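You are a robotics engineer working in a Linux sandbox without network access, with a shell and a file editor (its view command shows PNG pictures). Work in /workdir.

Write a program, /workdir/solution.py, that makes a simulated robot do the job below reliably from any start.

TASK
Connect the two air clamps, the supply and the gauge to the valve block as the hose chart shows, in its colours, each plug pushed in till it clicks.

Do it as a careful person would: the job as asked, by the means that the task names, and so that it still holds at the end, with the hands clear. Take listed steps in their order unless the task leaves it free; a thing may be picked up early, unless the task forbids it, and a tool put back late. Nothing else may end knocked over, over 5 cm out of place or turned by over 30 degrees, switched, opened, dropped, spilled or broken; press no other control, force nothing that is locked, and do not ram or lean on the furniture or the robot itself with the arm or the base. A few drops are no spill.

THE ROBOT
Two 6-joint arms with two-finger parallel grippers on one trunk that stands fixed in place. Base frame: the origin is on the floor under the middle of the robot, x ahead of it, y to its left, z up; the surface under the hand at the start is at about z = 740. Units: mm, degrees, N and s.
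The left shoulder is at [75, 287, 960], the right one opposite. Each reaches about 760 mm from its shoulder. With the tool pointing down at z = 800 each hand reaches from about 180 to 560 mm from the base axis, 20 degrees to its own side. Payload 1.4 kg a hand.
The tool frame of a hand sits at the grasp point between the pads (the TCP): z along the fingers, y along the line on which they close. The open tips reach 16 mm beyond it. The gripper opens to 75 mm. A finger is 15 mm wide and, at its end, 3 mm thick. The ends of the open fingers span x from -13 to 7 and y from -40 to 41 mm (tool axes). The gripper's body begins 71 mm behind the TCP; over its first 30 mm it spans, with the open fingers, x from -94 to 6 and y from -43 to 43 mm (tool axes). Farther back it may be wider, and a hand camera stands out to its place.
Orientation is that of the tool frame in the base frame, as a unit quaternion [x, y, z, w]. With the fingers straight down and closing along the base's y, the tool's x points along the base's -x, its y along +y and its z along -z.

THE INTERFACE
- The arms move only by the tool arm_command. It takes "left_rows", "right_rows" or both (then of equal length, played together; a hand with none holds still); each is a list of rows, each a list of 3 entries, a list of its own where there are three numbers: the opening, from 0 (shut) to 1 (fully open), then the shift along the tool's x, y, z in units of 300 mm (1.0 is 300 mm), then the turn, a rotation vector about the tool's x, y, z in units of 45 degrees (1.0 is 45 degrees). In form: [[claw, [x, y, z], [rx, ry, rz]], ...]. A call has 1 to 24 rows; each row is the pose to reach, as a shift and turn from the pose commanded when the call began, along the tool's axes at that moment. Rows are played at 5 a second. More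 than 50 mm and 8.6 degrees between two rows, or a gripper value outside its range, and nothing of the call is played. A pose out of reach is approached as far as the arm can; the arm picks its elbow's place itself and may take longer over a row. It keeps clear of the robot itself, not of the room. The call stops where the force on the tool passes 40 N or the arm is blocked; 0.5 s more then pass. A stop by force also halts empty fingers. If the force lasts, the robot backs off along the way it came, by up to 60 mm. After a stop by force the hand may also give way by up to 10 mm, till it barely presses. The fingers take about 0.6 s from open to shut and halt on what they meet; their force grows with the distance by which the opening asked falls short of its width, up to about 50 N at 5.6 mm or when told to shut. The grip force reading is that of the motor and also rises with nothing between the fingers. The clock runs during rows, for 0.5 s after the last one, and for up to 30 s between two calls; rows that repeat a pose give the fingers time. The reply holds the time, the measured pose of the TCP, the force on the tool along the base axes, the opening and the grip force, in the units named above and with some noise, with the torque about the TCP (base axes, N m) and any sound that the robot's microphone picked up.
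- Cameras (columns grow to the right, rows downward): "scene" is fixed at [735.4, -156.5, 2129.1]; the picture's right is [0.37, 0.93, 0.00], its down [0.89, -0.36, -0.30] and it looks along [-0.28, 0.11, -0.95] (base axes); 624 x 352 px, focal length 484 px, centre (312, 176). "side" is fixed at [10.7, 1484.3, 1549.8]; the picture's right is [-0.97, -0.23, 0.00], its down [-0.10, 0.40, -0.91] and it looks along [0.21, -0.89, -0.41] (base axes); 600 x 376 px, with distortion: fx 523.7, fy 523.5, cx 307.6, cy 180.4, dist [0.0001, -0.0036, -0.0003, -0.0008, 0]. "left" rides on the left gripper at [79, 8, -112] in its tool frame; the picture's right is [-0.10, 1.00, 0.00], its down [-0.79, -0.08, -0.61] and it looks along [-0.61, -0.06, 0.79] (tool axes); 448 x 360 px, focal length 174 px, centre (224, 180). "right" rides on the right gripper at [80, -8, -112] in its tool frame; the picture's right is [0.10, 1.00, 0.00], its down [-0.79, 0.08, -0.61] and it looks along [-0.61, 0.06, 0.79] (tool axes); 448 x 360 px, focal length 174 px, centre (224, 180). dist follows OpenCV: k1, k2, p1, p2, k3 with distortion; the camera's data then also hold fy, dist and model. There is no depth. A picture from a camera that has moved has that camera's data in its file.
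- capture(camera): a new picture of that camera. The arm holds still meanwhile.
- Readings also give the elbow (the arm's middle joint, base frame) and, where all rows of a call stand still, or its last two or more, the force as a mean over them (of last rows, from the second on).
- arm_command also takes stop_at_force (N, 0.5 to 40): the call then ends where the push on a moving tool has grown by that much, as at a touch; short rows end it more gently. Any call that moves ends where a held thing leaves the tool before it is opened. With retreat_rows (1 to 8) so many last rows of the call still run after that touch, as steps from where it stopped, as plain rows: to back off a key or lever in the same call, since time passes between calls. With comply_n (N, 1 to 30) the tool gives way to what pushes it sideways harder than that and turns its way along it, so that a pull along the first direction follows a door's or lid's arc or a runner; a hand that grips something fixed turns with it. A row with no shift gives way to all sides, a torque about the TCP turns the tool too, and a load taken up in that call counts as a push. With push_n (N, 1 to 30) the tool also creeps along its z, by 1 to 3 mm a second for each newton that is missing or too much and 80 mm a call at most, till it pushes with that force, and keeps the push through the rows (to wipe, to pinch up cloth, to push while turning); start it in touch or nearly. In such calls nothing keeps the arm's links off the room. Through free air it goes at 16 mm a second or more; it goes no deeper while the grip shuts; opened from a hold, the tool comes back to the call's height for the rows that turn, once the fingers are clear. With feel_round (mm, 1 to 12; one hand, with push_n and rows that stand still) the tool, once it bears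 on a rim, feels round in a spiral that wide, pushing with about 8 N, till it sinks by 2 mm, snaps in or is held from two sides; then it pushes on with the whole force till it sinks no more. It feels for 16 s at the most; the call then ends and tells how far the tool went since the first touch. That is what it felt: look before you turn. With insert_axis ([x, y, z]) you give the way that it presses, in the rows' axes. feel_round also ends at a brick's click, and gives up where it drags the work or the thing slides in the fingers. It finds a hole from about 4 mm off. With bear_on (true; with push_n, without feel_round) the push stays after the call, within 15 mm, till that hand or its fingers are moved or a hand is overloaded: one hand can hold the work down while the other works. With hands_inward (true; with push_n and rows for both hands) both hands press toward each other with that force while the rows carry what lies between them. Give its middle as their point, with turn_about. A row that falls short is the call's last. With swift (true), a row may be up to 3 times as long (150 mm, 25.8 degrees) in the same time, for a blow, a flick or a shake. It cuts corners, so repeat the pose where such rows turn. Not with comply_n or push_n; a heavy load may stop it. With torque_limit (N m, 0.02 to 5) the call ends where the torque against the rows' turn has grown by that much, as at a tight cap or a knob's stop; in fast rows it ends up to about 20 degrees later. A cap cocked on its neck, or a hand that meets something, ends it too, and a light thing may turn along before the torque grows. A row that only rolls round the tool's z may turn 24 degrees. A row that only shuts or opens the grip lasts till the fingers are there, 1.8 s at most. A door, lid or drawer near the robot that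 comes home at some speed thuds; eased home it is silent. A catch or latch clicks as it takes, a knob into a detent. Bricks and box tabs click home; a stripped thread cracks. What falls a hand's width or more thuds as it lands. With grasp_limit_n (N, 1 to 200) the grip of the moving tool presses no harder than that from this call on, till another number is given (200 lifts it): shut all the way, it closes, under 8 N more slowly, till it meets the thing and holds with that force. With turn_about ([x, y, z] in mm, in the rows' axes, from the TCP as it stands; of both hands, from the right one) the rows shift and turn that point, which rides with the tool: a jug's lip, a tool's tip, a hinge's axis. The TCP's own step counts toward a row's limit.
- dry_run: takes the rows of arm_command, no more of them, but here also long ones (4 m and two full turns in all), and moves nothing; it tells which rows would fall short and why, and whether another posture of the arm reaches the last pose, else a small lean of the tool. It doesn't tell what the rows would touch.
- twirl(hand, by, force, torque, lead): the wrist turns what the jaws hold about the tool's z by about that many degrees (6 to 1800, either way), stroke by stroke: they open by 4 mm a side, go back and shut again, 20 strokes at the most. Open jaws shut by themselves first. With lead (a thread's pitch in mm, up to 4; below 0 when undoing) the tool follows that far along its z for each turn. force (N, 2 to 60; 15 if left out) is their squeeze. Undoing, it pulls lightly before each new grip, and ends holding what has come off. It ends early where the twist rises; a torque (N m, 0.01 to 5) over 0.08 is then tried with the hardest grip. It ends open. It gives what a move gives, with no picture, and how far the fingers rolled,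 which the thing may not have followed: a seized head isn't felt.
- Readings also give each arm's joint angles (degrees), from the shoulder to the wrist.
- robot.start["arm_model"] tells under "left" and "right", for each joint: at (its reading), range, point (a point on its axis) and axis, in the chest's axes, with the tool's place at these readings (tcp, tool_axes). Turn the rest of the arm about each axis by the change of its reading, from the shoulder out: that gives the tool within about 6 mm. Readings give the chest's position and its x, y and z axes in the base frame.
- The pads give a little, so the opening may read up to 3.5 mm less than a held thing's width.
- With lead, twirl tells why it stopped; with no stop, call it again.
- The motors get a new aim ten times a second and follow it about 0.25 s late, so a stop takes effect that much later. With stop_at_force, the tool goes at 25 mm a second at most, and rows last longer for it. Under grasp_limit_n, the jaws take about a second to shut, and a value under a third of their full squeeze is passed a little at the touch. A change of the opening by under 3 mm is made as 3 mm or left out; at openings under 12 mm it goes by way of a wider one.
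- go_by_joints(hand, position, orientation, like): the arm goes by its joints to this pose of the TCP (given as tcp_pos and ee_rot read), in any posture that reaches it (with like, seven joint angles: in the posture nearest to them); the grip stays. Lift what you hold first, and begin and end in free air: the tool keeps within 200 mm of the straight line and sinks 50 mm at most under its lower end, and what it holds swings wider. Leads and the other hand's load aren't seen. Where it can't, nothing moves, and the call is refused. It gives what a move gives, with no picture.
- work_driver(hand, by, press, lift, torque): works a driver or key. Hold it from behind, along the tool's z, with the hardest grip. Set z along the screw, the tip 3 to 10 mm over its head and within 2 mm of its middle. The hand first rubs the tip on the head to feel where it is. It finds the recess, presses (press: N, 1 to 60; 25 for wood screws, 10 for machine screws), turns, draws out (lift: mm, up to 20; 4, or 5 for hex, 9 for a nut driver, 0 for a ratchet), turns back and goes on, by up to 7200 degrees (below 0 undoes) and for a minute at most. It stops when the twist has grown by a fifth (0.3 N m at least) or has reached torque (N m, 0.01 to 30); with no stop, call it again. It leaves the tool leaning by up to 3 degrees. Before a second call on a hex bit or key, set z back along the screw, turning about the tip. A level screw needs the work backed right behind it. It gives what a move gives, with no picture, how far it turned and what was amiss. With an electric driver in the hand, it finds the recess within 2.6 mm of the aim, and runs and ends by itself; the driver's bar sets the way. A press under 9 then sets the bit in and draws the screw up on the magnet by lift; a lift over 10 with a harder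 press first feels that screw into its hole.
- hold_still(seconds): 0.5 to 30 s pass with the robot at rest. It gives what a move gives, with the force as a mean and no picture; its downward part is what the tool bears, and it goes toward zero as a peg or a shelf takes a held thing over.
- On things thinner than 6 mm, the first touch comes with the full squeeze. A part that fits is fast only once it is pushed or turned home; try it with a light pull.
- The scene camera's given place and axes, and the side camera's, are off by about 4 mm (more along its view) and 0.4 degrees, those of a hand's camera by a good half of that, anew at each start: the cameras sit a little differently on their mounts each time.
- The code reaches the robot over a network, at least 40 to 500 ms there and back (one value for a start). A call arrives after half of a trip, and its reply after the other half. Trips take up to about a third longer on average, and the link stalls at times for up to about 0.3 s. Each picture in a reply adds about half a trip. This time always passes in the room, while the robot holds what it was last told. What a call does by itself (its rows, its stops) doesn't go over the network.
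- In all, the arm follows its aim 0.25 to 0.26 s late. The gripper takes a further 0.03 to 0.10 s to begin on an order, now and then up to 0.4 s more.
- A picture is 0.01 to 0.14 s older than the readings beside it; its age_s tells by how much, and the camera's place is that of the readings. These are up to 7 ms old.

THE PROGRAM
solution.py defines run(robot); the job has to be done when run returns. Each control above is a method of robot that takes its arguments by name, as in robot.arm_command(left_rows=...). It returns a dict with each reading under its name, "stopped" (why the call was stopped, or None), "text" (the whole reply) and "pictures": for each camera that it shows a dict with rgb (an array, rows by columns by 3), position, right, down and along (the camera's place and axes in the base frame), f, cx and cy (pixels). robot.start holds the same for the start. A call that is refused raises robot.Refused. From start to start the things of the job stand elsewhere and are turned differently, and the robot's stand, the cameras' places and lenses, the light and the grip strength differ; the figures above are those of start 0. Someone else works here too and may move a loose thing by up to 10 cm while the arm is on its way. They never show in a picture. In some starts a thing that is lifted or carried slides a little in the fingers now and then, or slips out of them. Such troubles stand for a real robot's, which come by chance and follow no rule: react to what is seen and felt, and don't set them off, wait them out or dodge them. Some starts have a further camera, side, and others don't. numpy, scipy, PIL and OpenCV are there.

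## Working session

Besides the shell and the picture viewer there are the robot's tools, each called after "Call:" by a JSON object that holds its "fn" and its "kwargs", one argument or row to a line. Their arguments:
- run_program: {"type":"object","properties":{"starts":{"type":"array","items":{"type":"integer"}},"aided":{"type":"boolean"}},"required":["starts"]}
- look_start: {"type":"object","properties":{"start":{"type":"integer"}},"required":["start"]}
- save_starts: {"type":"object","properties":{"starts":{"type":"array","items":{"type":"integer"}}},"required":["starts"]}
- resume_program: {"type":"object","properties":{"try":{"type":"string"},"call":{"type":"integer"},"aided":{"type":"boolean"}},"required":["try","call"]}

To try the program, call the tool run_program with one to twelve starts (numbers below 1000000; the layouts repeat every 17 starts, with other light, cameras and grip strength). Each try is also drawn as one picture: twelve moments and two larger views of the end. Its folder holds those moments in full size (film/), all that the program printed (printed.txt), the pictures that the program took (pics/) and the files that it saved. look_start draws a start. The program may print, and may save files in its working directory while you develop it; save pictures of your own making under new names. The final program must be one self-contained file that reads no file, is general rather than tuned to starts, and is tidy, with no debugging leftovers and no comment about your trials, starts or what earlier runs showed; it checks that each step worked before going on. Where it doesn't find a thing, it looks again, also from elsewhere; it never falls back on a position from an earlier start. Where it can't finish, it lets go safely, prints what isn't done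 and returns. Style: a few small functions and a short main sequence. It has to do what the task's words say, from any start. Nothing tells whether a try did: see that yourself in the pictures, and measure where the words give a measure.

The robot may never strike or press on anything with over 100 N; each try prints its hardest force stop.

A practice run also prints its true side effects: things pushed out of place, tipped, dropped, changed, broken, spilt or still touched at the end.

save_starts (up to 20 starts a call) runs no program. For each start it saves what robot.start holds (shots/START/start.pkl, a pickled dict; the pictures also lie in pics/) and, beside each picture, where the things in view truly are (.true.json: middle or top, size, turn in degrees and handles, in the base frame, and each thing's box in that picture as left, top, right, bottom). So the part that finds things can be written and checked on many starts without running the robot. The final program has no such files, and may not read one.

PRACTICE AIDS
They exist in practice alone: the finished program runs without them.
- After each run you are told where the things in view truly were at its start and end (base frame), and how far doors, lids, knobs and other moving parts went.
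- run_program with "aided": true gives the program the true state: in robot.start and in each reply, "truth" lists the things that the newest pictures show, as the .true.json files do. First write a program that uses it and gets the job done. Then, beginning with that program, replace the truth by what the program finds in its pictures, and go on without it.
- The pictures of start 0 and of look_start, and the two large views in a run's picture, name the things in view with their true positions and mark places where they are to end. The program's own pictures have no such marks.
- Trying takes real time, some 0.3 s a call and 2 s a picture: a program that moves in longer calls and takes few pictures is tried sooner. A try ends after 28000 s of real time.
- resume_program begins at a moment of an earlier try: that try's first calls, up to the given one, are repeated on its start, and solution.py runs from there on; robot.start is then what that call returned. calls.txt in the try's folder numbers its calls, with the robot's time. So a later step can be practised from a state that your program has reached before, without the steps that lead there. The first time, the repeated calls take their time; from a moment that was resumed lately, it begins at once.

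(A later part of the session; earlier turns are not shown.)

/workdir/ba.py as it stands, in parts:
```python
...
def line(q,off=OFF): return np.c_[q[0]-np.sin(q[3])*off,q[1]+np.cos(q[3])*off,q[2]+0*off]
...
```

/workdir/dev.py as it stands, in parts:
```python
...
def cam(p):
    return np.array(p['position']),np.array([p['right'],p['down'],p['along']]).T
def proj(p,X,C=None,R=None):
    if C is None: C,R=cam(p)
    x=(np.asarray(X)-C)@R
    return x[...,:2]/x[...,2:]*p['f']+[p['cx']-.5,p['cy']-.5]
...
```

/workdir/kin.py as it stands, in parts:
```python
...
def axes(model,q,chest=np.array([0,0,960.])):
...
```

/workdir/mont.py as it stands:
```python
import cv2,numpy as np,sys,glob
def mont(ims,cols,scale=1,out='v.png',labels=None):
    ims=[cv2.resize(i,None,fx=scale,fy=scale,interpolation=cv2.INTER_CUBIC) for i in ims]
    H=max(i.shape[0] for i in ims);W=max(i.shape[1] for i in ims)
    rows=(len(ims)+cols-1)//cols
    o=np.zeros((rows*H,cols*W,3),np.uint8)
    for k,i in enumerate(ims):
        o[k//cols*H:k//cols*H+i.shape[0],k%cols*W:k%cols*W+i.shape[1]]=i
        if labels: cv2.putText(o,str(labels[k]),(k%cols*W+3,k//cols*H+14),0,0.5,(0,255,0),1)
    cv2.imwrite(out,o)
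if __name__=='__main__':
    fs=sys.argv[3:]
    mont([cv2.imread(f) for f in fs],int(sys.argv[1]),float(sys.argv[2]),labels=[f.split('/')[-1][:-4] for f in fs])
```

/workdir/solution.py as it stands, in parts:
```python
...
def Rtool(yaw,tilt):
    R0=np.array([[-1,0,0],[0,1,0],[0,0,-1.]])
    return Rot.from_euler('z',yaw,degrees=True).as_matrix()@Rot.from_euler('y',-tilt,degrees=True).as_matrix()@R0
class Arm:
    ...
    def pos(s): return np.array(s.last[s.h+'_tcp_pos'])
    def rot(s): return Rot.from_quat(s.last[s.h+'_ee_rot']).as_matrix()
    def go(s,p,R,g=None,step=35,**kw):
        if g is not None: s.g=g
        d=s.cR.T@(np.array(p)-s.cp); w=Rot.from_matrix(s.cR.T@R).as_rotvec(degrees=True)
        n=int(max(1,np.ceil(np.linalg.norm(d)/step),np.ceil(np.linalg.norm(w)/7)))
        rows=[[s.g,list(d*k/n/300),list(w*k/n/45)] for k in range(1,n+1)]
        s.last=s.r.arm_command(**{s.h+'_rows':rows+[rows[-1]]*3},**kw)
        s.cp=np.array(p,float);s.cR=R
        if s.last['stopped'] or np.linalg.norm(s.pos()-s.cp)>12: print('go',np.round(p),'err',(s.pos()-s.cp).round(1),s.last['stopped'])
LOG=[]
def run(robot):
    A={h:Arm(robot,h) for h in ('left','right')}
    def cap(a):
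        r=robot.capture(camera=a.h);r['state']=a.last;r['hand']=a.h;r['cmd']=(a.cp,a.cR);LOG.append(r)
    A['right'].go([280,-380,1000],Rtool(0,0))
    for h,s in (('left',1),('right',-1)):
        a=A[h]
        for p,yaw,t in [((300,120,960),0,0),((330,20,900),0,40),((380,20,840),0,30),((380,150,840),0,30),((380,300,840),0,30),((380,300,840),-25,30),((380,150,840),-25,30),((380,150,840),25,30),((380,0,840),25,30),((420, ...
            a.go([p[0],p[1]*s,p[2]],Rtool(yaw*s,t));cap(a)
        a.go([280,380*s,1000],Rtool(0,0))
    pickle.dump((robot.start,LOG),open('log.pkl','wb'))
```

```bash
cd /workdir; python3 - <<E
from ba import *
ims=[];lab=[]
np.set_printoptions(suppress=True,precision=1,linewidth=150)
for s in (0,9,13):
    st,L=pickle.load(open(f'runs/004_start{s}/log.pkl','rb'))
    for i in (10,27):
        r=L[i];h=r['hand'];p=r['pictures'][h];T=np.array(r['state'][h+'_tcp_pos']);Rt=Rot.from_quat(r['state'][h+'_ee_rot']).as_matrix()
        C,R=cam(p);print(s,h,Rt.T@(C-T),(Rt.T@R).T.ravel()*100,p['f'])
        v=cv2.resize((255*(p['rgb'][120:280,130:320,::-1]/255.)**.6).astype(np.uint8),None,fx=3,fy=3,interpolation=cv2.INTER_CUBIC)
        for y in (-37.5,37.5):
            for x,z in ((0,16),(0,0),(7,0),(7,-71)):
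                u=(proj(p,T+Rt@[x,y,z])+.5-[130,120])*3
                cv2.drawMarker(v,tuple(u.round().astype(int)),(0,255,0),cv2.MARKER_CROSS,8)
        ims.append(v);lab.append(f'{s}{h}')
mont(ims,3,1,labels=lab)
E
```

```text
0 left [  79.7    7.6 -112.5] [ -9.6  99.5  -0.  -78.8  -7.6 -61.1 -60.8  -5.9  79.1] 173.8
0 right [  79.1   -7.5 -112.1] [  9.8  99.5   0.1 -78.8   7.8 -61.1 -60.8   5.9  79.1] 173.8
9 left [  78.7    8.2 -112.3] [ -9.8  99.5  -0.  -78.6  -7.8 -61.3 -61.   -6.   79. ] 173.8
9 right [  79.    -8.6 -112.1] [  9.8  99.5  -0.1 -78.7   7.7 -61.2 -60.9   6.   79.1] 173.8
13 left [  79.3    8.5 -112.7] [ -9.7  99.5   0.  -78.7  -7.6 -61.2 -60.9  -5.9  79.1] 173.8
13 right [  78.8   -8.  -111.9] [ 10.   99.5  -0.1 -78.7   7.9 -61.2 -60.9   6.1  79.1] 173.8
```

View /workdir/v.png

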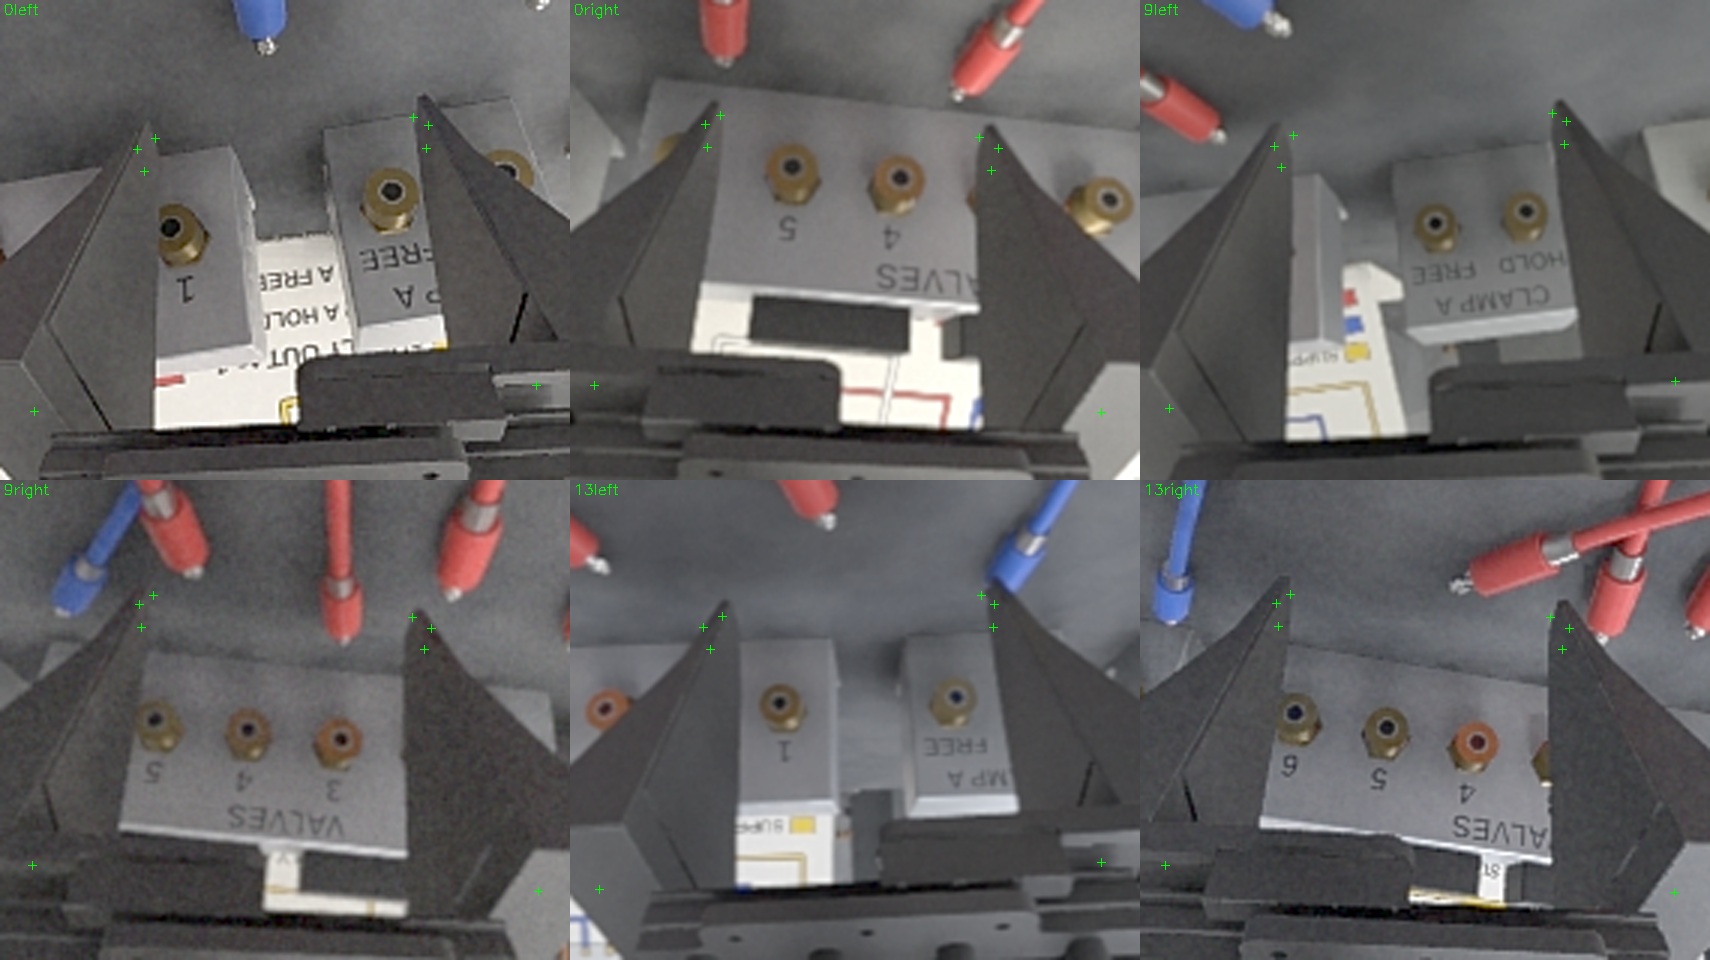

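```bash
cd /workdir; python3 - <<E
from kin import *
np.set_printoptions(suppress=True,precision=2,linewidth=170,floatmode='fixed',sign=' ')
for s,hh in ((0,'left'),(13,'right')):
    st,L=pickle.load(open(f'runs/004_start{s}/log.pkl','rb'))
    q0=np.delete(st[hh+'_joint angles'],2)
    for r in L:
        h=r['hand']
        if h!=hh: continue
        q=r['state'][h+'_joint angles'];ax,tcp,Rt=axes(st['arm_model'][h],q)
        T=np.array(r['state'][h+'_tcp_pos']);Rt=Rot.from_quat(r['state'][h+'_ee_rot']).as_matrix()
        J=np.array([np.r_[np.cross(a,T-p)*np.pi/180,a] for a,p in ax]).T
        lag=np.r_[r['cmd'][0]-T,Rot.from_matrix(r['cmd'][1]@Rt.T).as_rotvec(degrees=True)]
        q=np.delete(q,2);W=np.r_[r['state'][h+'_mean force'],np.array(r['state'][h+'_ft_torque'])*1000*np.pi/180]
        print((q-q0).round().astype(int),'\t',np.linalg.solve(J,lag),J.T@W*180/np.pi/1000);q0=q
E
```

```text
[-7  5  4 -9  0 -6] 	 [-0.38  0.48  0.77 -0.65 -0.13 -0.73] [ 0.12 -0.32 -0.28  0.04 -0.12  0.09]
[ 22  -2  21 -44  30  14] 	 [ 0.24  0.85  0.55 -0.62  1.14  0.30] [-0.08 -0.69 -0.66 -0.17  0.11 -0.06]
[-9 15 -7 -2 -9 -5] 	 [-0.36  0.94 -1.51 -0.40 -0.85 -0.63] [-0.10  0.55  1.57  1.07  0.05 -0.13]
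[-17 -14  21 -12  -7 -16] 	 [-0.47 -1.05  0.36 -0.83 -0.87 -0.84] [ 0.27 -0.29 -1.16 -0.73 -0.12  0.13]
[-28  -8  10  -5 -14 -25] 	 [-0.53 -0.90  0.66 -1.06 -0.88 -0.67] [ 0.15 -0.14 -1.10 -0.70 -0.08  0.06]
[ -4   0   0   2 -14 -26] 	 [-0.39  0.36 -1.05  1.06 -0.63 -0.52] [ 0.41  0.50  1.14  0.61 -0.16  0.11]
[28  4 -6 -1 12 24] 	 [ 0.74  1.17 -1.07 -0.82  0.91  0.82] [-0.07  0.42  1.45  0.93  0.05 -0.07]
[ 6  6 -9 14 25 52] 	 [ 0.46  0.98 -1.19  0.96  0.75  0.53] [-0.56  0.49  1.45  0.88  0.18 -0.17]
[ 18  20 -32  21   4  19] 	 [-0.07  1.35 -1.00  0.36  0.77  0.33] [-0.53  0.59  1.65  1.17  0.13 -0.24]
[ -5   2   3 -19  -7 -31] 	 [-0.46  1.17  0.70 -1.34 -0.74 -0.68] [ 0.11 -0.59 -0.33 -0.00  0.02  0.03]
[-12 -10  21 -12  -5 -11] 	 [-0.11 -0.74  0.08 -0.95 -0.63 -0.33] [ 0.30 -0.20 -1.20 -0.79 -0.14  0.15]
[-14  -8  12  -7  -7 -13] 	 [-0.38 -0.95  0.93 -1.60 -0.86 -0.67] [ 0.21 -0.14 -1.17 -0.74 -0.10  0.14]
[ 14   6 -11   6   5  12] 	 [ 0.19  1.35 -0.89  0.26  0.75  0.58] [-0.17  0.37  1.46  0.90  0.07 -0.15]
[ 0  0 -2  4  0  0] 	 [ 0.20 -1.16 -0.65  0.56  0.71  0.58] [-0.23  0.82  1.00  0.45  0.01 -0.08]
[ 0  0  0 -2  0  0] 	 [ 0.22  1.12  0.83 -1.21  0.76  0.61] [ 0.02 -0.64 -0.47 -0.10 -0.04 -0.06]
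[-17 -47  33   1  -5 -16] 	 [-0.54 -0.31  0.59  0.91 -1.07 -0.76] [ 0.34 -0.36 -0.99 -0.60 -0.19  0.12]
[ -6  34 -42  48  -9  -2] 	 [-0.38  1.14 -1.27  0.83 -0.70 -0.60] [ 0.12  0.51  1.38  0.81  0.01  0.02]
[ 5  4  7 -9 -1  5] 	 [ 0.16  0.85 -0.00 -1.14  0.18  0.51] [ 0.04  0.44  1.34  0.84  0.10 -0.18]
[ 22  -2  19 -45  31  15] 	 [ 0.59  0.56  1.06 -0.70  1.08  0.82] [-0.04 -0.62 -0.56 -0.10  0.06 -0.06]
[-8 15 -7 -2 -9 -5] 	 [-0.24  1.18 -1.56 -0.24 -0.50 -0.62] [-0.10  0.48  1.52  1.01  0.06 -0.12]
[-17 -13  21 -11  -7 -17] 	 [ 0.37 -1.40  0.84 -0.92 -0.35 -0.22] [ 0.14 -0.18 -1.21 -0.80 -0.06  0.13]
[-28  -9  10  -5 -14 -25] 	 [-0.11 -0.74  0.83 -1.38 -0.68 -0.77] [ 0.12 -0.21 -1.21 -0.78 -0.04  0.07]
[ -4   0   0   2 -14 -26] 	 [-0.32  0.50 -0.97  0.63 -0.82 -0.63] [ 0.32  0.48  1.19  0.64 -0.10  0.10]
[29  5 -6 -2 13 24] 	 [ 0.16  0.57 -1.04 -0.11  0.68  0.56] [-0.05  0.31  1.32  0.85  0.01 -0.05]
[ 6  5 -8 14 24 52] 	 [ 0.58  0.86 -1.04  0.91  1.04  0.82] [-0.52  0.47  1.57  0.98  0.16 -0.19]
[ 18  20 -32  21   4  20] 	 [ 0.17  1.44 -1.11  0.37  1.00  0.54] [-0.38  0.67  1.67  1.15  0.04 -0.23]
[ -5   2   3 -19  -7 -31] 	 [-0.31  1.05  0.98 -1.28 -0.50 -0.90] [ 0.17 -0.63 -0.38 -0.04  0.02  0.03]
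[-12  -9  21 -12  -4 -11] 	 [ 0.08 -1.22  0.14 -0.44 -0.70 -0.58] [ 0.16 -0.22 -1.22 -0.79 -0.07  0.11]
[-14  -8  12  -7  -7 -13] 	 [-0.45 -1.29  0.36 -0.58 -0.87 -0.97] [ 0.08 -0.05 -0.98 -0.62 -0.01  0.08]
[ 14   6 -11   6   5  12] 	 [-0.02  0.98 -1.09  0.90  0.62  0.53] [-0.11  0.36  1.38  0.85  0.05 -0.13]
[ 0  0 -2  4  0  0] 	 [-0.03 -1.46 -0.77  0.73  0.50  0.47] [-0.19  0.88  0.99  0.39 -0.00 -0.07]
[ 0  0  0 -2  0  0] 	 [ 0.01  0.72  0.51 -0.87  0.61  0.51] [-0.02 -0.30  0.31  0.36 -0.00 -0.08]
[-18 -47  33   1  -5 -17] 	 [-0.47 -1.06  1.00  1.02 -0.89 -0.54] [ 0.26 -0.28 -1.00 -0.68 -0.14  0.12]
[ -6  33 -41  48 -10  -2] 	 [-0.34  1.13 -1.51  0.88 -0.44 -0.68] [ 0.16  0.40  1.31  0.83 -0.05  0.06]
```

```bash
cd /workdir; python3 - <<'E'
src=open('solution.py').read()
head=src[:src.index('LOG=[]')]
open('head0.py','w').write(head)
open('solution.py','w').write(head+'''
def run(robot):
    np.set_printoptions(suppress=True,precision=1,linewidth=170,floatmode='fixed',sign=' ')
    a=Arm(robot,'left');R=Rtool(0,30);p=np.array([400,100,830.])
    def show(t=''): print(t,a.last['clock'],a.cp-p,a.pos()-p,Rot.from_matrix(a.rot()@R.T).as_rotvec(degrees=True),np.array(a.last.get('left_mean force',[0])))
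    a.go(p,R);show()
    for t in (.5,.5,1,2,5):
        a.last=robot.hold_still(seconds=t);show('hold')
    for z in (-2,-4,-2,0,3,6,9,12,15,18,20,22):
        a.go(p+[0,0,z],R);show()
    for y in (2,4,6,8,10,12,10,8,6,4,2,0,-2):
        a.go(p+[0,y,22],R);show()
    for tgt in ([0,0,0],[3,0,3],[0,3,-3],[5,-2,0]):
        a.go(p+tgt,R)
        rows=[]
        N=14
        for k in range(N):
            s=(-1)**(k//1)*(1-k/N)
            rows.append([1,list(R.T@np.array([8,8,14])*s/300),list(R.T@np.array([1.5,0,1.5])*s/45)])
        a.last=robot.arm_command(left_rows=rows+[[1,[0,0,0],[0,0,0]]]*3);show('dither')
''')
E
```

```text
(no output)
```

Call:
{"fn": "run_program", "kwargs": {
  "starts": [0]
}}

```text
start 0: the program ran to its end; ended at 72 s after 39 calls; force stops 0; side effects: none; picture: runs/005_start0/film.png
truly, at the start (base frame, mm): yellow clamp hose middle [273.0, 256.0, 746.0]; yellow hose plug middle [349.0, 355.0, 747.0], turned -57.0 degrees; yellow hose plug middle [382.0, 288.0, 748.0], turned -49.0 degrees; blue clamp hose middle [298.0, 161.0, 746.0]; blue hose plug middle [411.0, 202.0, 747.0], turned -94.0 degrees; blue hose plug middle [410.0, 111.0, 747.0], turned -92.0 degrees; red clamp hose middle [260.0, 15.0, 744.0]; red hose plug middle [369.0, 70.0, 747.0], turned -86.0 degrees; red hose plug middle [376.0, -23.0, 747.0], turned -86.0 degrees; red clamp hose middle [337.0, -84.0, 744.0]; red hose plug middle [452.0, -49.0, 747.0], turned -97.0 degrees; red hose plug middle [447.0, -144.0, 747.0], turned -97.0 degrees; blue clamp hose middle [269.0, -164.0, 746.0]; blue hose plug middle [339.0, -40.0, 755.0], turned -50.0 degrees; blue hose plug middle [399.0, -206.0, 747.0], turned -83.0 degrees; white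 clamp hose middle [314.0, -301.0, 744.0]
truly, at the end (base frame, mm): yellow clamp hose middle [273.0, 256.0, 746.0]; yellow hose plug middle [349.0, 355.0, 747.0], turned -57.0 degrees; yellow hose plug middle [382.0, 288.0, 748.0], turned -49.0 degrees; blue clamp hose middle [298.0, 161.0, 746.0]; blue hose plug middle [411.0, 202.0, 747.0], turned -94.0 degrees; blue hose plug middle [410.0, 111.0, 747.0], turned -92.0 degrees; red clamp hose middle [260.0, 15.0, 744.0]; red hose plug middle [369.0, 70.0, 747.0], turned -86.0 degrees; red hose plug middle [376.0, -23.0, 747.0], turned -86.0 degrees; red clamp hose middle [337.0, -84.0, 744.0]; red hose plug middle [452.0, -49.0, 747.0], turned -97.0 degrees; red hose plug middle [447.0, -144.0, 747.0], turned -97.0 degrees; blue clamp hose middle [269.0, -164.0, 746.0]; blue hose plug middle [339.0, -40.0, 755.0], turned -50.0 degrees; blue hose plug middle [399.0, -206.0, 747.0], turned -83.0 degrees; white clamp hose middle [314.0, -301.0, 744.0]
6.0 [ 0.0  0.0 -2.0] [-0.7 -6.2  6.0] [-1.0 -0.3 -0.2] [-0.5 -0.6  1.7]
 17.4 [ 0.0  0.0 -4.0] [-0.1 -6.6  4.9] [-1.1 -0.4 -0.2] [-0.3 -0.6  1.9]
 18.8 [ 0.0  0.0 -2.0] [-0.2 -6.4  4.9] [-1.1 -0.4 -0.2] [-0.2 -1.0  1.9]
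 20.2 [ 0.0  0.0  0.0] [-0.2 -6.3  4.9] [-1.1 -0.4 -0.2] [ 0.2 -1.0  1.0]
 21.7 [ 0.0  0.0  3.0] [-0.2 -6.1  5.1] [-1.1 -0.4 -0.2] [ 0.0 -0.5  0.2]
 23.1 [ 0.0  0.0  6.0] [-1.0 -5.4  4.8] [-0.9 -0.2 -0.1] [-1.0  0.6 -0.5]
 24.5 [ 0.0  0.0  9.0] [-2.8 -4.1  4.2] [-0.7  0.3 -0.2] [-1.1  0.1 -1.1]
 25.9 [  0.0   0.0  12.0] [-4.9 -2.2  3.9] [-0.3  0.8 -0.2] [-0.8  0.3 -1.6]
go [ 400.0  100.0  845.0] err [ -6.3  -1.1 -11.2] None
 27.3 [  0.0   0.0  15.0] [-6.3 -1.1  3.8] [ 0.1  1.2 -0.1] [-0.7  0.1 -2.4]
go [ 400.0  100.0  848.0] err [ -7.2  -0.5 -13.6] None
 28.7 [  0.0   0.0  18.0] [-7.2 -0.5  4.4] [ 0.3  1.5 -0.2] [-0.6 -0.0 -2.6]
go [ 400.0  100.0  850.0] err [ -7.2  -0.2 -13.8] None
 30.1 [  0.0   0.0  20.0] [-7.2 -0.2  6.2] [ 0.4  1.5 -0.1] [-0.7 -0.2 -2.9]
go [ 400.0  100.0  852.0] err [ -6.8  -0.4 -12.7] None
 31.6 [  0.0   0.0  22.0] [-6.8 -0.4  9.3] [ 0.3  1.4 -0.1] [-0.7 -0.1 -3.2]
go [ 400.0  102.0  852.0] err [ -6.1  -1.7 -11.7] None
 33.0 [  0.0   2.0  22.0] [-6.1  0.3 10.3] [ 0.3  1.3 -0.2] [-0.0 -0.6 -2.2]
 34.4 [  0.0   4.0  22.0] [-4.4  2.1 11.5] [ 0.3  1.1 -0.1] [ 0.3 -1.2 -2.1]
 35.8 [  0.0   6.0  22.0] [-2.7  3.8 13.9] [ 0.2  0.8  0.1] [ 1.2 -1.6 -1.4]
 37.2 [  0.0   8.0  22.0] [-1.5  5.6 15.4] [ 0.2  0.7  0.1] [ 1.8 -2.3 -1.2]
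 38.6 [  0.0  10.0  22.0] [-0.7  6.3 17.0] [ 0.2  0.5  0.2] [ 2.6 -2.6 -0.9]
 40.0 [  0.0  12.0  22.0] [  0.1   8.5  18.7] [ 0.2  0.3  0.1] [ 3.0 -3.0 -0.8]
 41.5 [  0.0  10.0  22.0] [  0.0   8.4  18.6] [ 0.2  0.3  0.1] [ 2.1 -2.0 -0.5]
 43.0 [  0.0   8.0  22.0] [-0.4  7.5 18.3] [ 0.1  0.3  0.0] [ 1.2 -1.1 -0.9]
 44.4 [  0.0   6.0  22.0] [-0.9  6.8 18.5] [ 0.1  0.3 -0.1] [ 0.6  0.2 -1.0]
 45.8 [  0.0   4.0  22.0] [-1.2  6.3 18.7] [ 0.1  0.3 -0.1] [ 0.3  0.4 -0.8]
 47.2 [  0.0   2.0  22.0] [-1.7  4.3 18.7] [ 0.0  0.3 -0.1] [-0.7  1.7 -0.6]
 48.6 [  0.0   0.0  22.0] [-1.8  2.9 19.0] [-0.2  0.2 -0.2] [-1.9  2.5 -1.3]
 50.0 [ 0.0 -2.0 22.0] [-0.6  1.4 20.4] [-0.3 -0.0 -0.1] [-2.2  2.6 -0.9]
dither 55.5 [ 0.0  0.0  0.0] [ 1.6 -0.1  4.1] [-0.3 -0.4 -0.2] [-0.1  0.2  0.7]
dither 60.9 [ 3.0  0.0  3.0] [ 4.5 -0.5  7.5] [-0.4 -0.6  0.0] [-0.3 -0.3  1.1]
dither 66.3 [ 0.0  3.0 -3.0] [ 1.4  2.1  1.7] [-0.3 -0.5  0.2] [-0.2 -0.5  1.1]
dither 71.7 [ 5.0 -2.0  0.0] [ 6.8 -2.0  5.7] [-0.4 -0.6  0.1] [ 0.0 -0.4  1.1]
```

```bash
cd /workdir; head -8 runs/005_start0/printed.txt
```

```text
 2.6 [ 0.0  0.0  0.0] [-1.7 -7.1  7.1] [-1.0 -0.2 -0.2] [ 0.6 -1.1  1.6]
hold 3.7 [ 0.0  0.0  0.0] [-1.7 -7.0  7.0] [-1.0 -0.2 -0.2] [ 0.5 -0.8  1.8]
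hold 4.8 [ 0.0  0.0  0.0] [-1.7 -6.8  6.9] [-1.0 -0.2 -0.2] [ 0.6 -1.1  1.7]
hold 6.4 [ 0.0  0.0  0.0] [-1.8 -6.6  6.7] [-1.0 -0.1 -0.2] [ 0.1 -1.1  1.7]
hold 9.0 [ 0.0  0.0  0.0] [-1.9 -6.2  6.5] [-0.9 -0.1 -0.1] [ 0.3 -0.9  1.6]
hold 14.6 [ 0.0  0.0  0.0] [-2.1 -5.5  5.8] [-0.9 -0.0 -0.1] [ 0.2 -0.9  1.5]
 16.0 [ 0.0  0.0 -2.0] [-0.7 -6.2  6.0] [-1.0 -0.3 -0.2] [-0.5 -0.6  1.7]
 17.4 [ 0.0  0.0 -4.0] [-0.1 -6.6  4.9] [-1.1 -0.4 -0.2] [-0.3 -0.6  1.9]
```

```bash
cd /workdir; python3 - <<E
from ba import *
S,D=pickle.load(open('runs/004_start0/ba.pkl','rb'))
def pose(d,e):
    C,R=cam(d['p']);T=np.array(d['r']['state'][d['r']['hand']+'_tcp_pos']);E=Rot.from_rotvec(e[3:],degrees=True).as_matrix()
    return T+e[:3]+E@(C-T),E@R
ims=[]
for i,(c,yaw) in ((11,((349,355),33)),(11,((382,288),41)),(9,((369,70),4)),(10,((369,70),4)),(16,((410,111),-2)),(11,((411,202),-4))):
    d=D[i];a=np.radians(yaw);s,t=np.meshgrid(np.arange(-45,40,.125),np.arange(-15,15,.125))
    X=np.stack([c[0]+s*np.cos(a)-t*np.sin(a),c[1]+s*np.sin(a)+t*np.cos(a),747.5+0*s],-1)
    u=proj(d['p'],X,*pose(d,d['e'])).astype(np.float32)
    v=cv2.remap(d['p']['rgb'][...,::-1].copy(),u[...,0],u[...,1],cv2.INTER_CUBIC)
    for k in range(-40,40,5): cv2.line(v,((k+45)*8,0),((k+45)*8,20 if k%10 else 40),(0,255,0) if k else (0,0,255))
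    for k in range(-10,15,5): cv2.line(v,(0,(k+15)*8),(20,(k+15)*8),(0,255,0))
    ims.append(v)
mont(ims,2)
E
```

```text
(no output)
```

View /workdir/v.png

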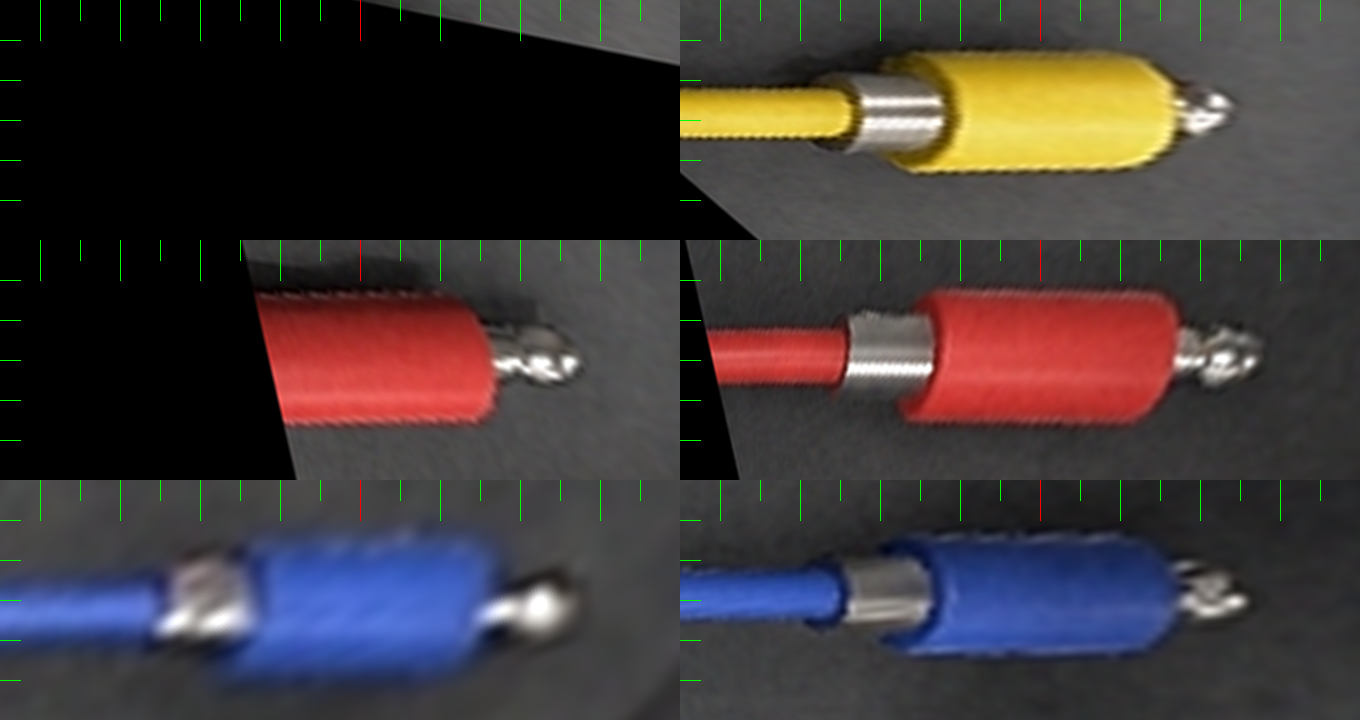

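```bash
mkdir -p /workdir/src; cd /workdir; cat > src/core.py <<'E'
import itertools

import cv2
import numpy as np
from scipy import ndimage as ndi
from scipy.optimize import least_squares
from scipy.spatial.transform import Rotation as Rot

TABLE_Z = 740.0
PORT_Z = 781.3
PORT_Y = np.array([346, 242, 198, 110, 66, 22, -22, -66, -110, -198, -242, -346.0])
TILT = 30.0
norm = np.linalg.norm


def turn(vector):
    return Rot.from_rotvec(vector, degrees=True).as_matrix()


def turn_of(matrix):
    return Rot.from_matrix(matrix).as_rotvec(degrees=True)


def tool_axes(yaw, tilt):
    """Fingers down, leaning forward by tilt, heading yaw."""
    return turn([0, 0, yaw]) @ turn([0, 180 - tilt, 0])


def heading(yaw):
    return turn([0, 0, yaw])[:, 0]


class View:
    """A colour-balanced picture and the pose of its camera."""

    def __init__(self, picture):
        rgb = picture["rgb"].astype(np.float32)
        total = rgb.sum(2) + 1
        grey = (np.ptp(rgb, axis=2) < 0.12 * total) & (total > 90) & (total < 600)
        self.rgb = rgb / (3 * np.median(rgb[grey] / total[grey, None], axis=0))
        self.place = np.array(picture["position"], float)
        self.axes = np.array([picture["right"], picture["down"], picture["along"]], float).T
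        self.f = picture["f"]
        self.centre = np.array([picture["cx"], picture["cy"]]) - 0.5

    def project(self, points):
        local = (np.asarray(points) - self.place) @ self.axes
        return local[..., :2] / np.maximum(local[..., 2:], 1) * self.f + self.centre

    def at_height(self, pixels, z):
        flat = (np.asarray(pixels, float) - self.centre) / self.f
        rays = flat @ self.axes[:, :2].T + self.axes[:, 2]
        return self.place + rays * (z - self.place[2]) / rays[..., 2:]


def find_bores(view):
    """Pixel centres of dark spots that are ringed by brass."""
    r, g, b = cv2.GaussianBlur(view.rgb, (0, 0), 0.6).transpose(2, 0, 1)
    brass = np.clip(np.minimum(r - b, 3 * (g - b)) * (r > 0.98 * g) / (r + 15), 0, 0.55)

    def around(image, radius):
        image = cv2.GaussianBlur(image, (0, 0), radius / 6)
        shifts = [np.float32([[1, 0, radius * np.cos(a)], [0, 1, radius * np.sin(a)]])
                  for a in np.arange(12) * np.pi / 6]
        return np.sort([cv2.warpAffine(image, s, image.shape[::-1]) for s in shifts], axis=0)

    radii = (3, 3.8, 4.8, 6, 7.5, 9.5)
    scores = np.array([around(brass, k)[1] * np.clip(
        1 - cv2.GaussianBlur(r, (0, 0), k / 5) / (around(r, k)[2] + 1), 0, 1) for k in radii])
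    best, bores = scores.max(0), []
    for v, u in zip(*np.nonzero((best == ndi.maximum_filter(best, 9)) & (best > 0.07))):
        radius = radii[scores[:, v, u].argmax()]
        k = int(1.2 * radius) + 1
        if min(u, v) < k or u + k >= r.shape[1] or v + k >= r.shape[0]:
            continue
        vs, us = np.mgrid[v - k:v + k + 1, u - k:u + k + 1]
        patch, centre = view.rgb[vs, us, 0], np.array([u, v], float)
        for _ in range(4):
            d = np.hypot(us - centre[0], vs - centre[1]) / radius
            ring, dark = np.median(patch[abs(d - 1) < 0.2]), patch[d < 0.5].min()
            weight = np.clip(0.8 * ring + 0.2 * dark - patch, 0, 0.6 * abs(ring - dark))
            weight = weight * np.clip((0.8 - d) * radius + 0.5, 0, 1) + 1e-6
            centre = np.array([(weight * us).sum(), (weight * vs).sum()]) / weight.sum()
        bores.append(centre)
    return np.array(bores).reshape(-1, 2)


def match_row(bores):
    """Pairs (port, pixel) if the bores show the row's spacing unmistakably."""
    bores = bores[np.argsort(-bores[:, 0])]
    found = {}
    for picks in itertools.combinations(range(len(bores)), 3):
        if min(np.diff(picks)) < 2 or picks[2] - picks[0] < len(bores) - 4:
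            continue
        (u0, v0), _, (u2, v2) = bores[list(picks)]
        us = bores[list(picks), 0]
        for ports in itertools.combinations(range(len(PORT_Y)), 3):
            y = PORT_Y[list(ports)]
            a, b, c = np.linalg.lstsq(np.c_[y, np.ones(3), -us * y], us, rcond=None)[0]
            u = (a * PORT_Y + b) / (c * PORT_Y + 1)
            gaps = norm(np.c_[u, v0 + (u - u0) * (v2 - v0) / (u2 - u0)][:, None] - bores, axis=2)
            key = tuple((k, gaps[k].argmin()) for k in np.nonzero(gaps.min(1) < 1.2)[0])
            if abs(c) < 1.5e-3:
                found[key] = len(key)
    ranked = sorted(found, key=len, reverse=True)
    if not ranked or len(ranked[0]) < 7:
        return []
    if any(len(k) >= len(ranked[0]) and not set(k) & set(ranked[0]) for k in ranked):
        return []
    return [(port, bores[i]) for port, i in ranked[0]]


class Cell:
    """Joint estimate of the row of ports and of the errors in both arms' readings."""

    ARM_SIGMA = [0.7, 1.2, 1.5, 3, 1.2, 2.5, 5, 4, 5]
    SLACK_SIGMA = np.array([1.3, 1.3, 1.3, 0.3, 0.6, 0.3])

    def __init__(self):
        self.state = np.r_[500.0, np.zeros(20)]
        self.cov = np.diag(np.r_[200, 200, 3, self.ARM_SIGMA, self.ARM_SIGMA] ** 2)

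    def ports(self, state=None):
        x, y, yaw = (self.state if state is None else state)[:3]
        return np.array([x, y, PORT_Z]) + np.outer(PORT_Y, heading(yaw + 90))

    @property
    def yaw(self):
        return self.state[2]

    def update(self, predict, pixels):
        """Kalman step; predict(state, slack) gives the pixels. Returns this picture's slack."""
        n = len(self.state)
        whiten = np.linalg.inv(np.linalg.cholesky(self.cov))

        def residual(x):
            miss = (predict(x[:n], x[n:]) - pixels).ravel() / 0.25
            return np.r_[whiten @ (x[:n] - self.state), x[n:] / self.SLACK_SIGMA, miss]

        fit = least_squares(residual, np.r_[self.state, np.zeros(6)], method="lm")
        return fit


class Arm:
    JOINT_PLAY = np.array([0.35, 1.1, 0.95, 0.85, 0.75, 0.6])

    def __init__(self, robot, side, cell):
        self.robot, self.side, self.cell = robot, side, cell
        self.own = slice(3, 12) if side == "left" else slice(12, 21)
        self.model = robot.start["arm_model"][side]
        self.reply = robot.start
        self.opening, self.slack, self.oriented = 1.0, np.zeros(6), False
        self.aim = self.reading()

    def get(self, name):
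        return self.reply[f"{self.side}_{name}"]

    def reading(self):
        return np.array(self.get("tcp_pos")), Rot.from_quat(self.get("ee_rot")).as_matrix()

    def jacobian(self):
        """Tool shift (mm) and turn (degrees) for a degree of each joint."""
        model, R, t, joints = self.model, np.eye(3), np.zeros(3), []
        for axis, point, at, now in zip(model["axis"], model["point"], model["at"], self.get("joint angles")):
            if any(axis):
                axis, point = R @ axis, R @ point + t
                joints.append((axis, point))
                step = turn(axis * (now - at))
                R, t = step @ R, step @ (t - point) + point
        tcp = R @ model["tcp"] + t
        return np.array([np.r_[np.radians(np.cross(a, tcp - p)), a] for a, p in joints]).T

    def error_basis(self):
        return np.c_[self.jacobian(), np.r_[self.reading()[1], np.zeros((3, 3))]]

    def error(self):
        return self.error_basis() @ self.cell.state[self.own] + self.slack

    def pose(self):
        """Where the tool truly is."""
        (p, R), e = self.reading(), self.error()
        return p + e[:3], turn(e[3:]) @ R

    def look(self):
        """Takes a picture, refines the estimate by the bores in it and corrects its pose."""
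        picture = self.robot.capture(camera=self.side)["pictures"][self.side]
        return self.register(picture)

    def register(self, picture):
        view, cell = View(picture), self.cell
        tcp, basis, place, axes = self.reading()[0], self.error_basis(), view.place, view.axes

        def predict(state, slack):
            e = basis @ state[self.own] + slack
            view.place, view.axes = tcp + e[:3] + turn(e[3:]) @ (place - tcp), turn(e[3:]) @ axes
            return view.project(cell.ports(state))

        bores, pairs = find_bores(view), []
        if not self.oriented:
            pairs = match_row(bores)
        elif len(bores):
            gaps = norm(predict(cell.state, self.slack)[:, None] - bores, axis=2)
            depth = (cell.ports() - view.place) @ view.axes[:, 2]
            pairs = [(k, bores[gaps[k].argmin()]) for k in range(len(gaps))
                     if gaps[k].min() * depth[k] / view.f < 14 and depth[k] > 50]
        while pairs:
            ports, pixels = [k for k, _ in pairs], np.array([p for _, p in pairs])
            fit = cell.update(lambda state, slack: predict(state, slack)[ports], pixels)
            miss = norm(fit.fun[-pixels.size:].reshape(-1, 2), axis=1)
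            if miss.max() < 2.5:
                cell.state, self.slack = fit.x[:-6], fit.x[-6:]
                cell.cov = np.linalg.inv(fit.jac.T @ fit.jac)[:-6, :-6]
                self.oriented = True
                break
            del pairs[miss.argmax()]
        predict(cell.state, self.slack)
        view.ports = [k for k, _ in pairs]
        return view

    def play(self, poses, **options):
        """Plays poses given as the readings would have them."""
        p, R = self.aim
        rows = [[self.opening, list(R.T @ (q - p) / 300), list(turn_of(R.T @ S) / 45)] for q, S in poses]
        self.reply = self.robot.arm_command(**{f"{self.side}_rows": rows}, **options)
        self.aim = self.reading() if self.reply["stopped"] else poses[-1]
        return not self.reply["stopped"]

    def path(self, p, R, step=35):
        """Poses from the present aim to the true pose p, R."""
        e, (p0, R0) = self.error(), self.aim
        shift, twist = p - e[:3] - p0, turn_of(turn(-e[3:]) @ R @ R0.T)
        n = int(min(24, 1 + max(norm(shift) / step, norm(twist) / 7)))
        return [(p0 + shift * k / n, turn(twist * k / n) @ R0) for k in range(1, n + 1)]

    def move(self, p, R, step=35, **options):
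        return self.play(self.path(np.asarray(p, float), R, step), **options)

    def shake(self, p, R, n=10):
        """A dying wobble about a pose, which leaves no joint held off it by friction."""
        swing = self.jacobian() @ (self.JOINT_PLAY * [1, 1, -1, 1, 1, 1]) * 1.8
        return [(p + swing[:3] * s, turn(swing[3:] * s) @ R) for s in (-1.0) ** np.arange(n) * (1 - np.arange(n) / n)] + [(p, R)]

    def settle(self, p, R, tolerance=1.0, tries=3):
        for _ in range(tries):
            poses = self.path(np.asarray(p, float), R)
            if len(poses) > 12:
                self.play(poses)
                poses = self.path(np.asarray(p, float), R)
            self.play(poses + self.shake(*poses[-1]))
            self.aim = self.reading()
            if norm(self.pose()[0] - p) < tolerance:
                return True
        return False

    def grip(self, gap):
        self.opening = gap / 75
        self.play([self.aim] * 3)
        return self.get("finger_gap")
E
cat > src/dbg.py <<'E'

import pickle as _pk, time as _tm
np.set_printoptions(suppress=True,precision=1,linewidth=170,floatmode='fixed',sign=' ')
LOG=[]
_reg=Arm.register
def _register(self,picture):
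    v=_reg(self,picture)
    LOG.append(dict(pic=picture,side=self.side,place=v.place,axes=v.axes,pose=self.pose(),ports=self.cell.ports(),seen=v.ports,reply={k:x for k,x in self.reply.items() if k!='pictures'},state=self.cell.state.copy(),slack=self.slack.copy(),tag=TAG[0]))
    return v
TAG=['']
Arm.register=_register
def dump(): _pk.dump(LOG,open('log.pkl','wb'))
def show(a,t='',p=None,R=None):
    q,S=a.pose()
    if p is None: print(t,a.reply['clock'],q,turn_of(S@tool_axes(0,TILT).T),np.array(a.get('wrist_force')),a.get('finger_gap'),a.reply['stopped'] or '')
    else: print(t,a.reply['clock'],q-p,turn_of(S@R.T),np.array(a.get('wrist_force')),a.get('finger_gap'),a.reply['stopped'] or '')
def extra(a):
    print('   ',[l for l in a.reply['text'].split('\n') if not l.startswith(('left','right','clock','chest'))],[k for k in a.reply if not k.startswith(('left','right','clock','chest'))])
E
cat > src/e1.py <<'E'
def run(robot):
    cell=Cell();a=Arm(robot,'left',cell);b=Arm(robot,'right',cell)
    b.move([280,-300,1000],tool_axes(0,0))
    for p,yaw,t in (((330,20,900),0,40),((400,100,830),0,35),((380,220,860),-20,30),((420,160,810),0,30)):
        a.move(p,tool_axes(yaw,t));a.play([a.aim]);v=a.look();print(v.ports,cell.state[:12],a.slack)
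    # plug: blue (411,202) yaw -4
    off=np.r_[cell.state[:2]-[486.8,-50.8],0];print(off)
    c=np.array([411,202,747.5])+off+heading(-4)*-2;R=tool_axes(-4,TILT)
    a.grip(36)
    p=c+[0,0,2]-R[:,2]*35
    a.settle(p,R);show(a,'hover',p,R);a.look()
    p=c+[0,0,9]
    a.settle(p,R);show(a,'down',p,R);a.look()
    a.grip(0);show(a,'grip',p,R);a.look()
    p=c+[0,0,45]
    a.settle(p,R);show(a,'up',p,R);a.look()
    port=cell.ports()[1];R=tool_axes(cell.yaw,TILT);d=heading(cell.yaw)
    for back in (55,40):
        p=port-d*back+[0,0,9]
        a.settle(p,R);show(a,'front',p,R);v=a.look();print(v.ports,a.slack)
    robot.capture(camera='side')
    dump()
E
cat > mk.sh <<'E'
#!/bin/bash
cd /workdir; cat $(for f in "$@"; do echo src/$f.py; done) > solution.py; python3 -m py_compile solution.py
E
chmod +x mk.sh; ./mk.sh core dbg e1
```

```text
(no output)
```

Call:
{"fn": "run_program", "kwargs": {
  "starts": [0]
}}

```text
start 0: the program ran to its end; ended at 59 s after 35 calls; force stops 0; side effects: wj hose blue a is still touched; picture: runs/006_start0/film.png
truly, at the start (base frame, mm): yellow clamp hose middle [273.0, 256.0, 746.0]; yellow hose plug middle [349.0, 355.0, 747.0], turned -57.0 degrees; yellow hose plug middle [382.0, 288.0, 748.0], turned -49.0 degrees; blue clamp hose middle [298.0, 161.0, 746.0]; blue hose plug middle [411.0, 202.0, 747.0], turned -94.0 degrees; blue hose plug middle [410.0, 111.0, 747.0], turned -92.0 degrees; red clamp hose middle [260.0, 15.0, 744.0]; red hose plug middle [369.0, 70.0, 747.0], turned -86.0 degrees; red hose plug middle [376.0, -23.0, 747.0], turned -86.0 degrees; red clamp hose middle [337.0, -84.0, 744.0]; red hose plug middle [452.0, -49.0, 747.0], turned -97.0 degrees; red hose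 plug middle [447.0, -144.0, 747.0], turned -97.0 degrees; blue clamp hose middle [269.0, -164.0, 746.0]; blue hose plug middle [339.0, -40.0, 755.0], turned -50.0 degrees; blue hose plug middle [399.0, -206.0, 747.0], turned -83.0 degrees; white clamp hose middle [314.0, -301.0, 744.0]
truly, at the end (base frame, mm): yellow clamp hose middle [300.0, 242.0, 753.0]; yellow hose plug middle [350.0, 358.0, 748.0], turned -47.0 degrees; yellow hose plug middle [411.0, 282.0, 750.0], turned -41.0 degrees; blue clamp hose middle [327.0, 152.0, 757.0]; blue hose plug middle [445.0, 191.0, 781.0], turned -90.0 degrees; blue hose plug middle [432.0, 100.0, 748.0], turned -91.0 degrees; red clamp hose middle [260.0, 15.0, 744.0]; red hose plug middle [369.0, 70.0, 747.0], turned -86.0 degrees; red hose plug middle [376.0, -23.0, 747.0], turned -86.0 degrees; red clamp hose middle [337.0, -84.0, 744.0]; red hose plug middle [452.0, -49.0, 747.0], turned -97.0 degrees; red hose plug middle [447.0, -144.0, 747.0], turned -97.0 degrees; blue clamp hose middle [269.0, -164.0, 746.0]; blue hose plug middle [339.0, -40.0, 755.0], turned -50.0 degrees; blue hose plug middle [399.0, -206.0, 747.0], turned -83.0 degrees; white clamp hose middle [314.0, -301.0, 744.0]
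[np.int64(0), np.int64(1), np.int64(2), np.int64(3), np.int64(4), np.int64(5), np.int64(6), np.int64(7), np.int64(8), np.int64(9), np.int64(10), np.int64(11)] [468.7 -46.0  -0.1  -0.0   0.2   0.5   3.1   0.6  -2.1  -0.6   0.0  -0.7] [ 0.0  0.0  0.1  0.0 -0.0  0.0]
[0, 1, 2, 3, 4, 5, 6, 7, 8] [468.8 -42.4   0.4   0.0  -0.1   0.7   3.4   0.9  -1.6  -0.1   0.1  -0.4] [-0.2 -0.3  0.0  0.1  0.0 -0.0]
[0, 1, 2, 3, 4, 5, 7] [470.1 -43.2   0.3   0.0   0.0   0.7   3.0   1.1  -1.9   1.2   0.1  -0.1] [ 0.0  0.1  0.4  0.2 -0.1  0.1]
[0, 1, 2, 3, 4, 5, 6, 7] [472.2 -45.0   0.2  -0.0   0.3   0.4   3.0   1.0  -2.0  -0.3  -0.2   0.9] [ 0.5  1.1 -0.1 -0.1 -0.0  0.1]
[-14.6   5.8   0.0]
hover 24.3 [-0.1 -0.1 -0.4] [-0.1  0.1 -0.1] [ 0.2 -1.0 -1.2] 35.9 
down 30.8 [ 0.7 -0.3  0.3] [-0.2 -0.0 -0.1] [-1.2  0.1  0.0] 35.9 
grip 32.6 [ 0.6 -0.3  0.4] [-0.2  0.0 -0.0] [-0.6  0.0  0.4] 13.3 
up 39.2 [-0.1  0.3  0.4] [-0.1  0.1  0.0] [ 0.9 -0.2 -1.5] 13.3 
front 48.7 [-0.9  0.4 -1.0] [ 0.3  0.3  0.2] [ 0.4  0.2 -1.0] 13.3 
[0, 1, 3, 4, 5] [ 0.3  0.7 -0.2  0.0  0.1  0.2]
front 58.1 [-0.2  0.1 -0.6] [ 0.0  0.2 -0.1] [-1.0 -0.2 -1.3] 13.3 
[0, 1, 2, 3, 4, 5] [-0.1 -0.6 -0.2  0.0  0.0 -0.0]
```

```bash
cd /workdir; python3 - <<E
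import pickle,cv2,numpy as np
from mont import mont
L=pickle.load(open('runs/006_start0/log.pkl','rb'))
mont([l['pic']['rgb'][60:240,134:314,::-1] for l in L[4:]],3,3)
E
```

```text
(no output)
```

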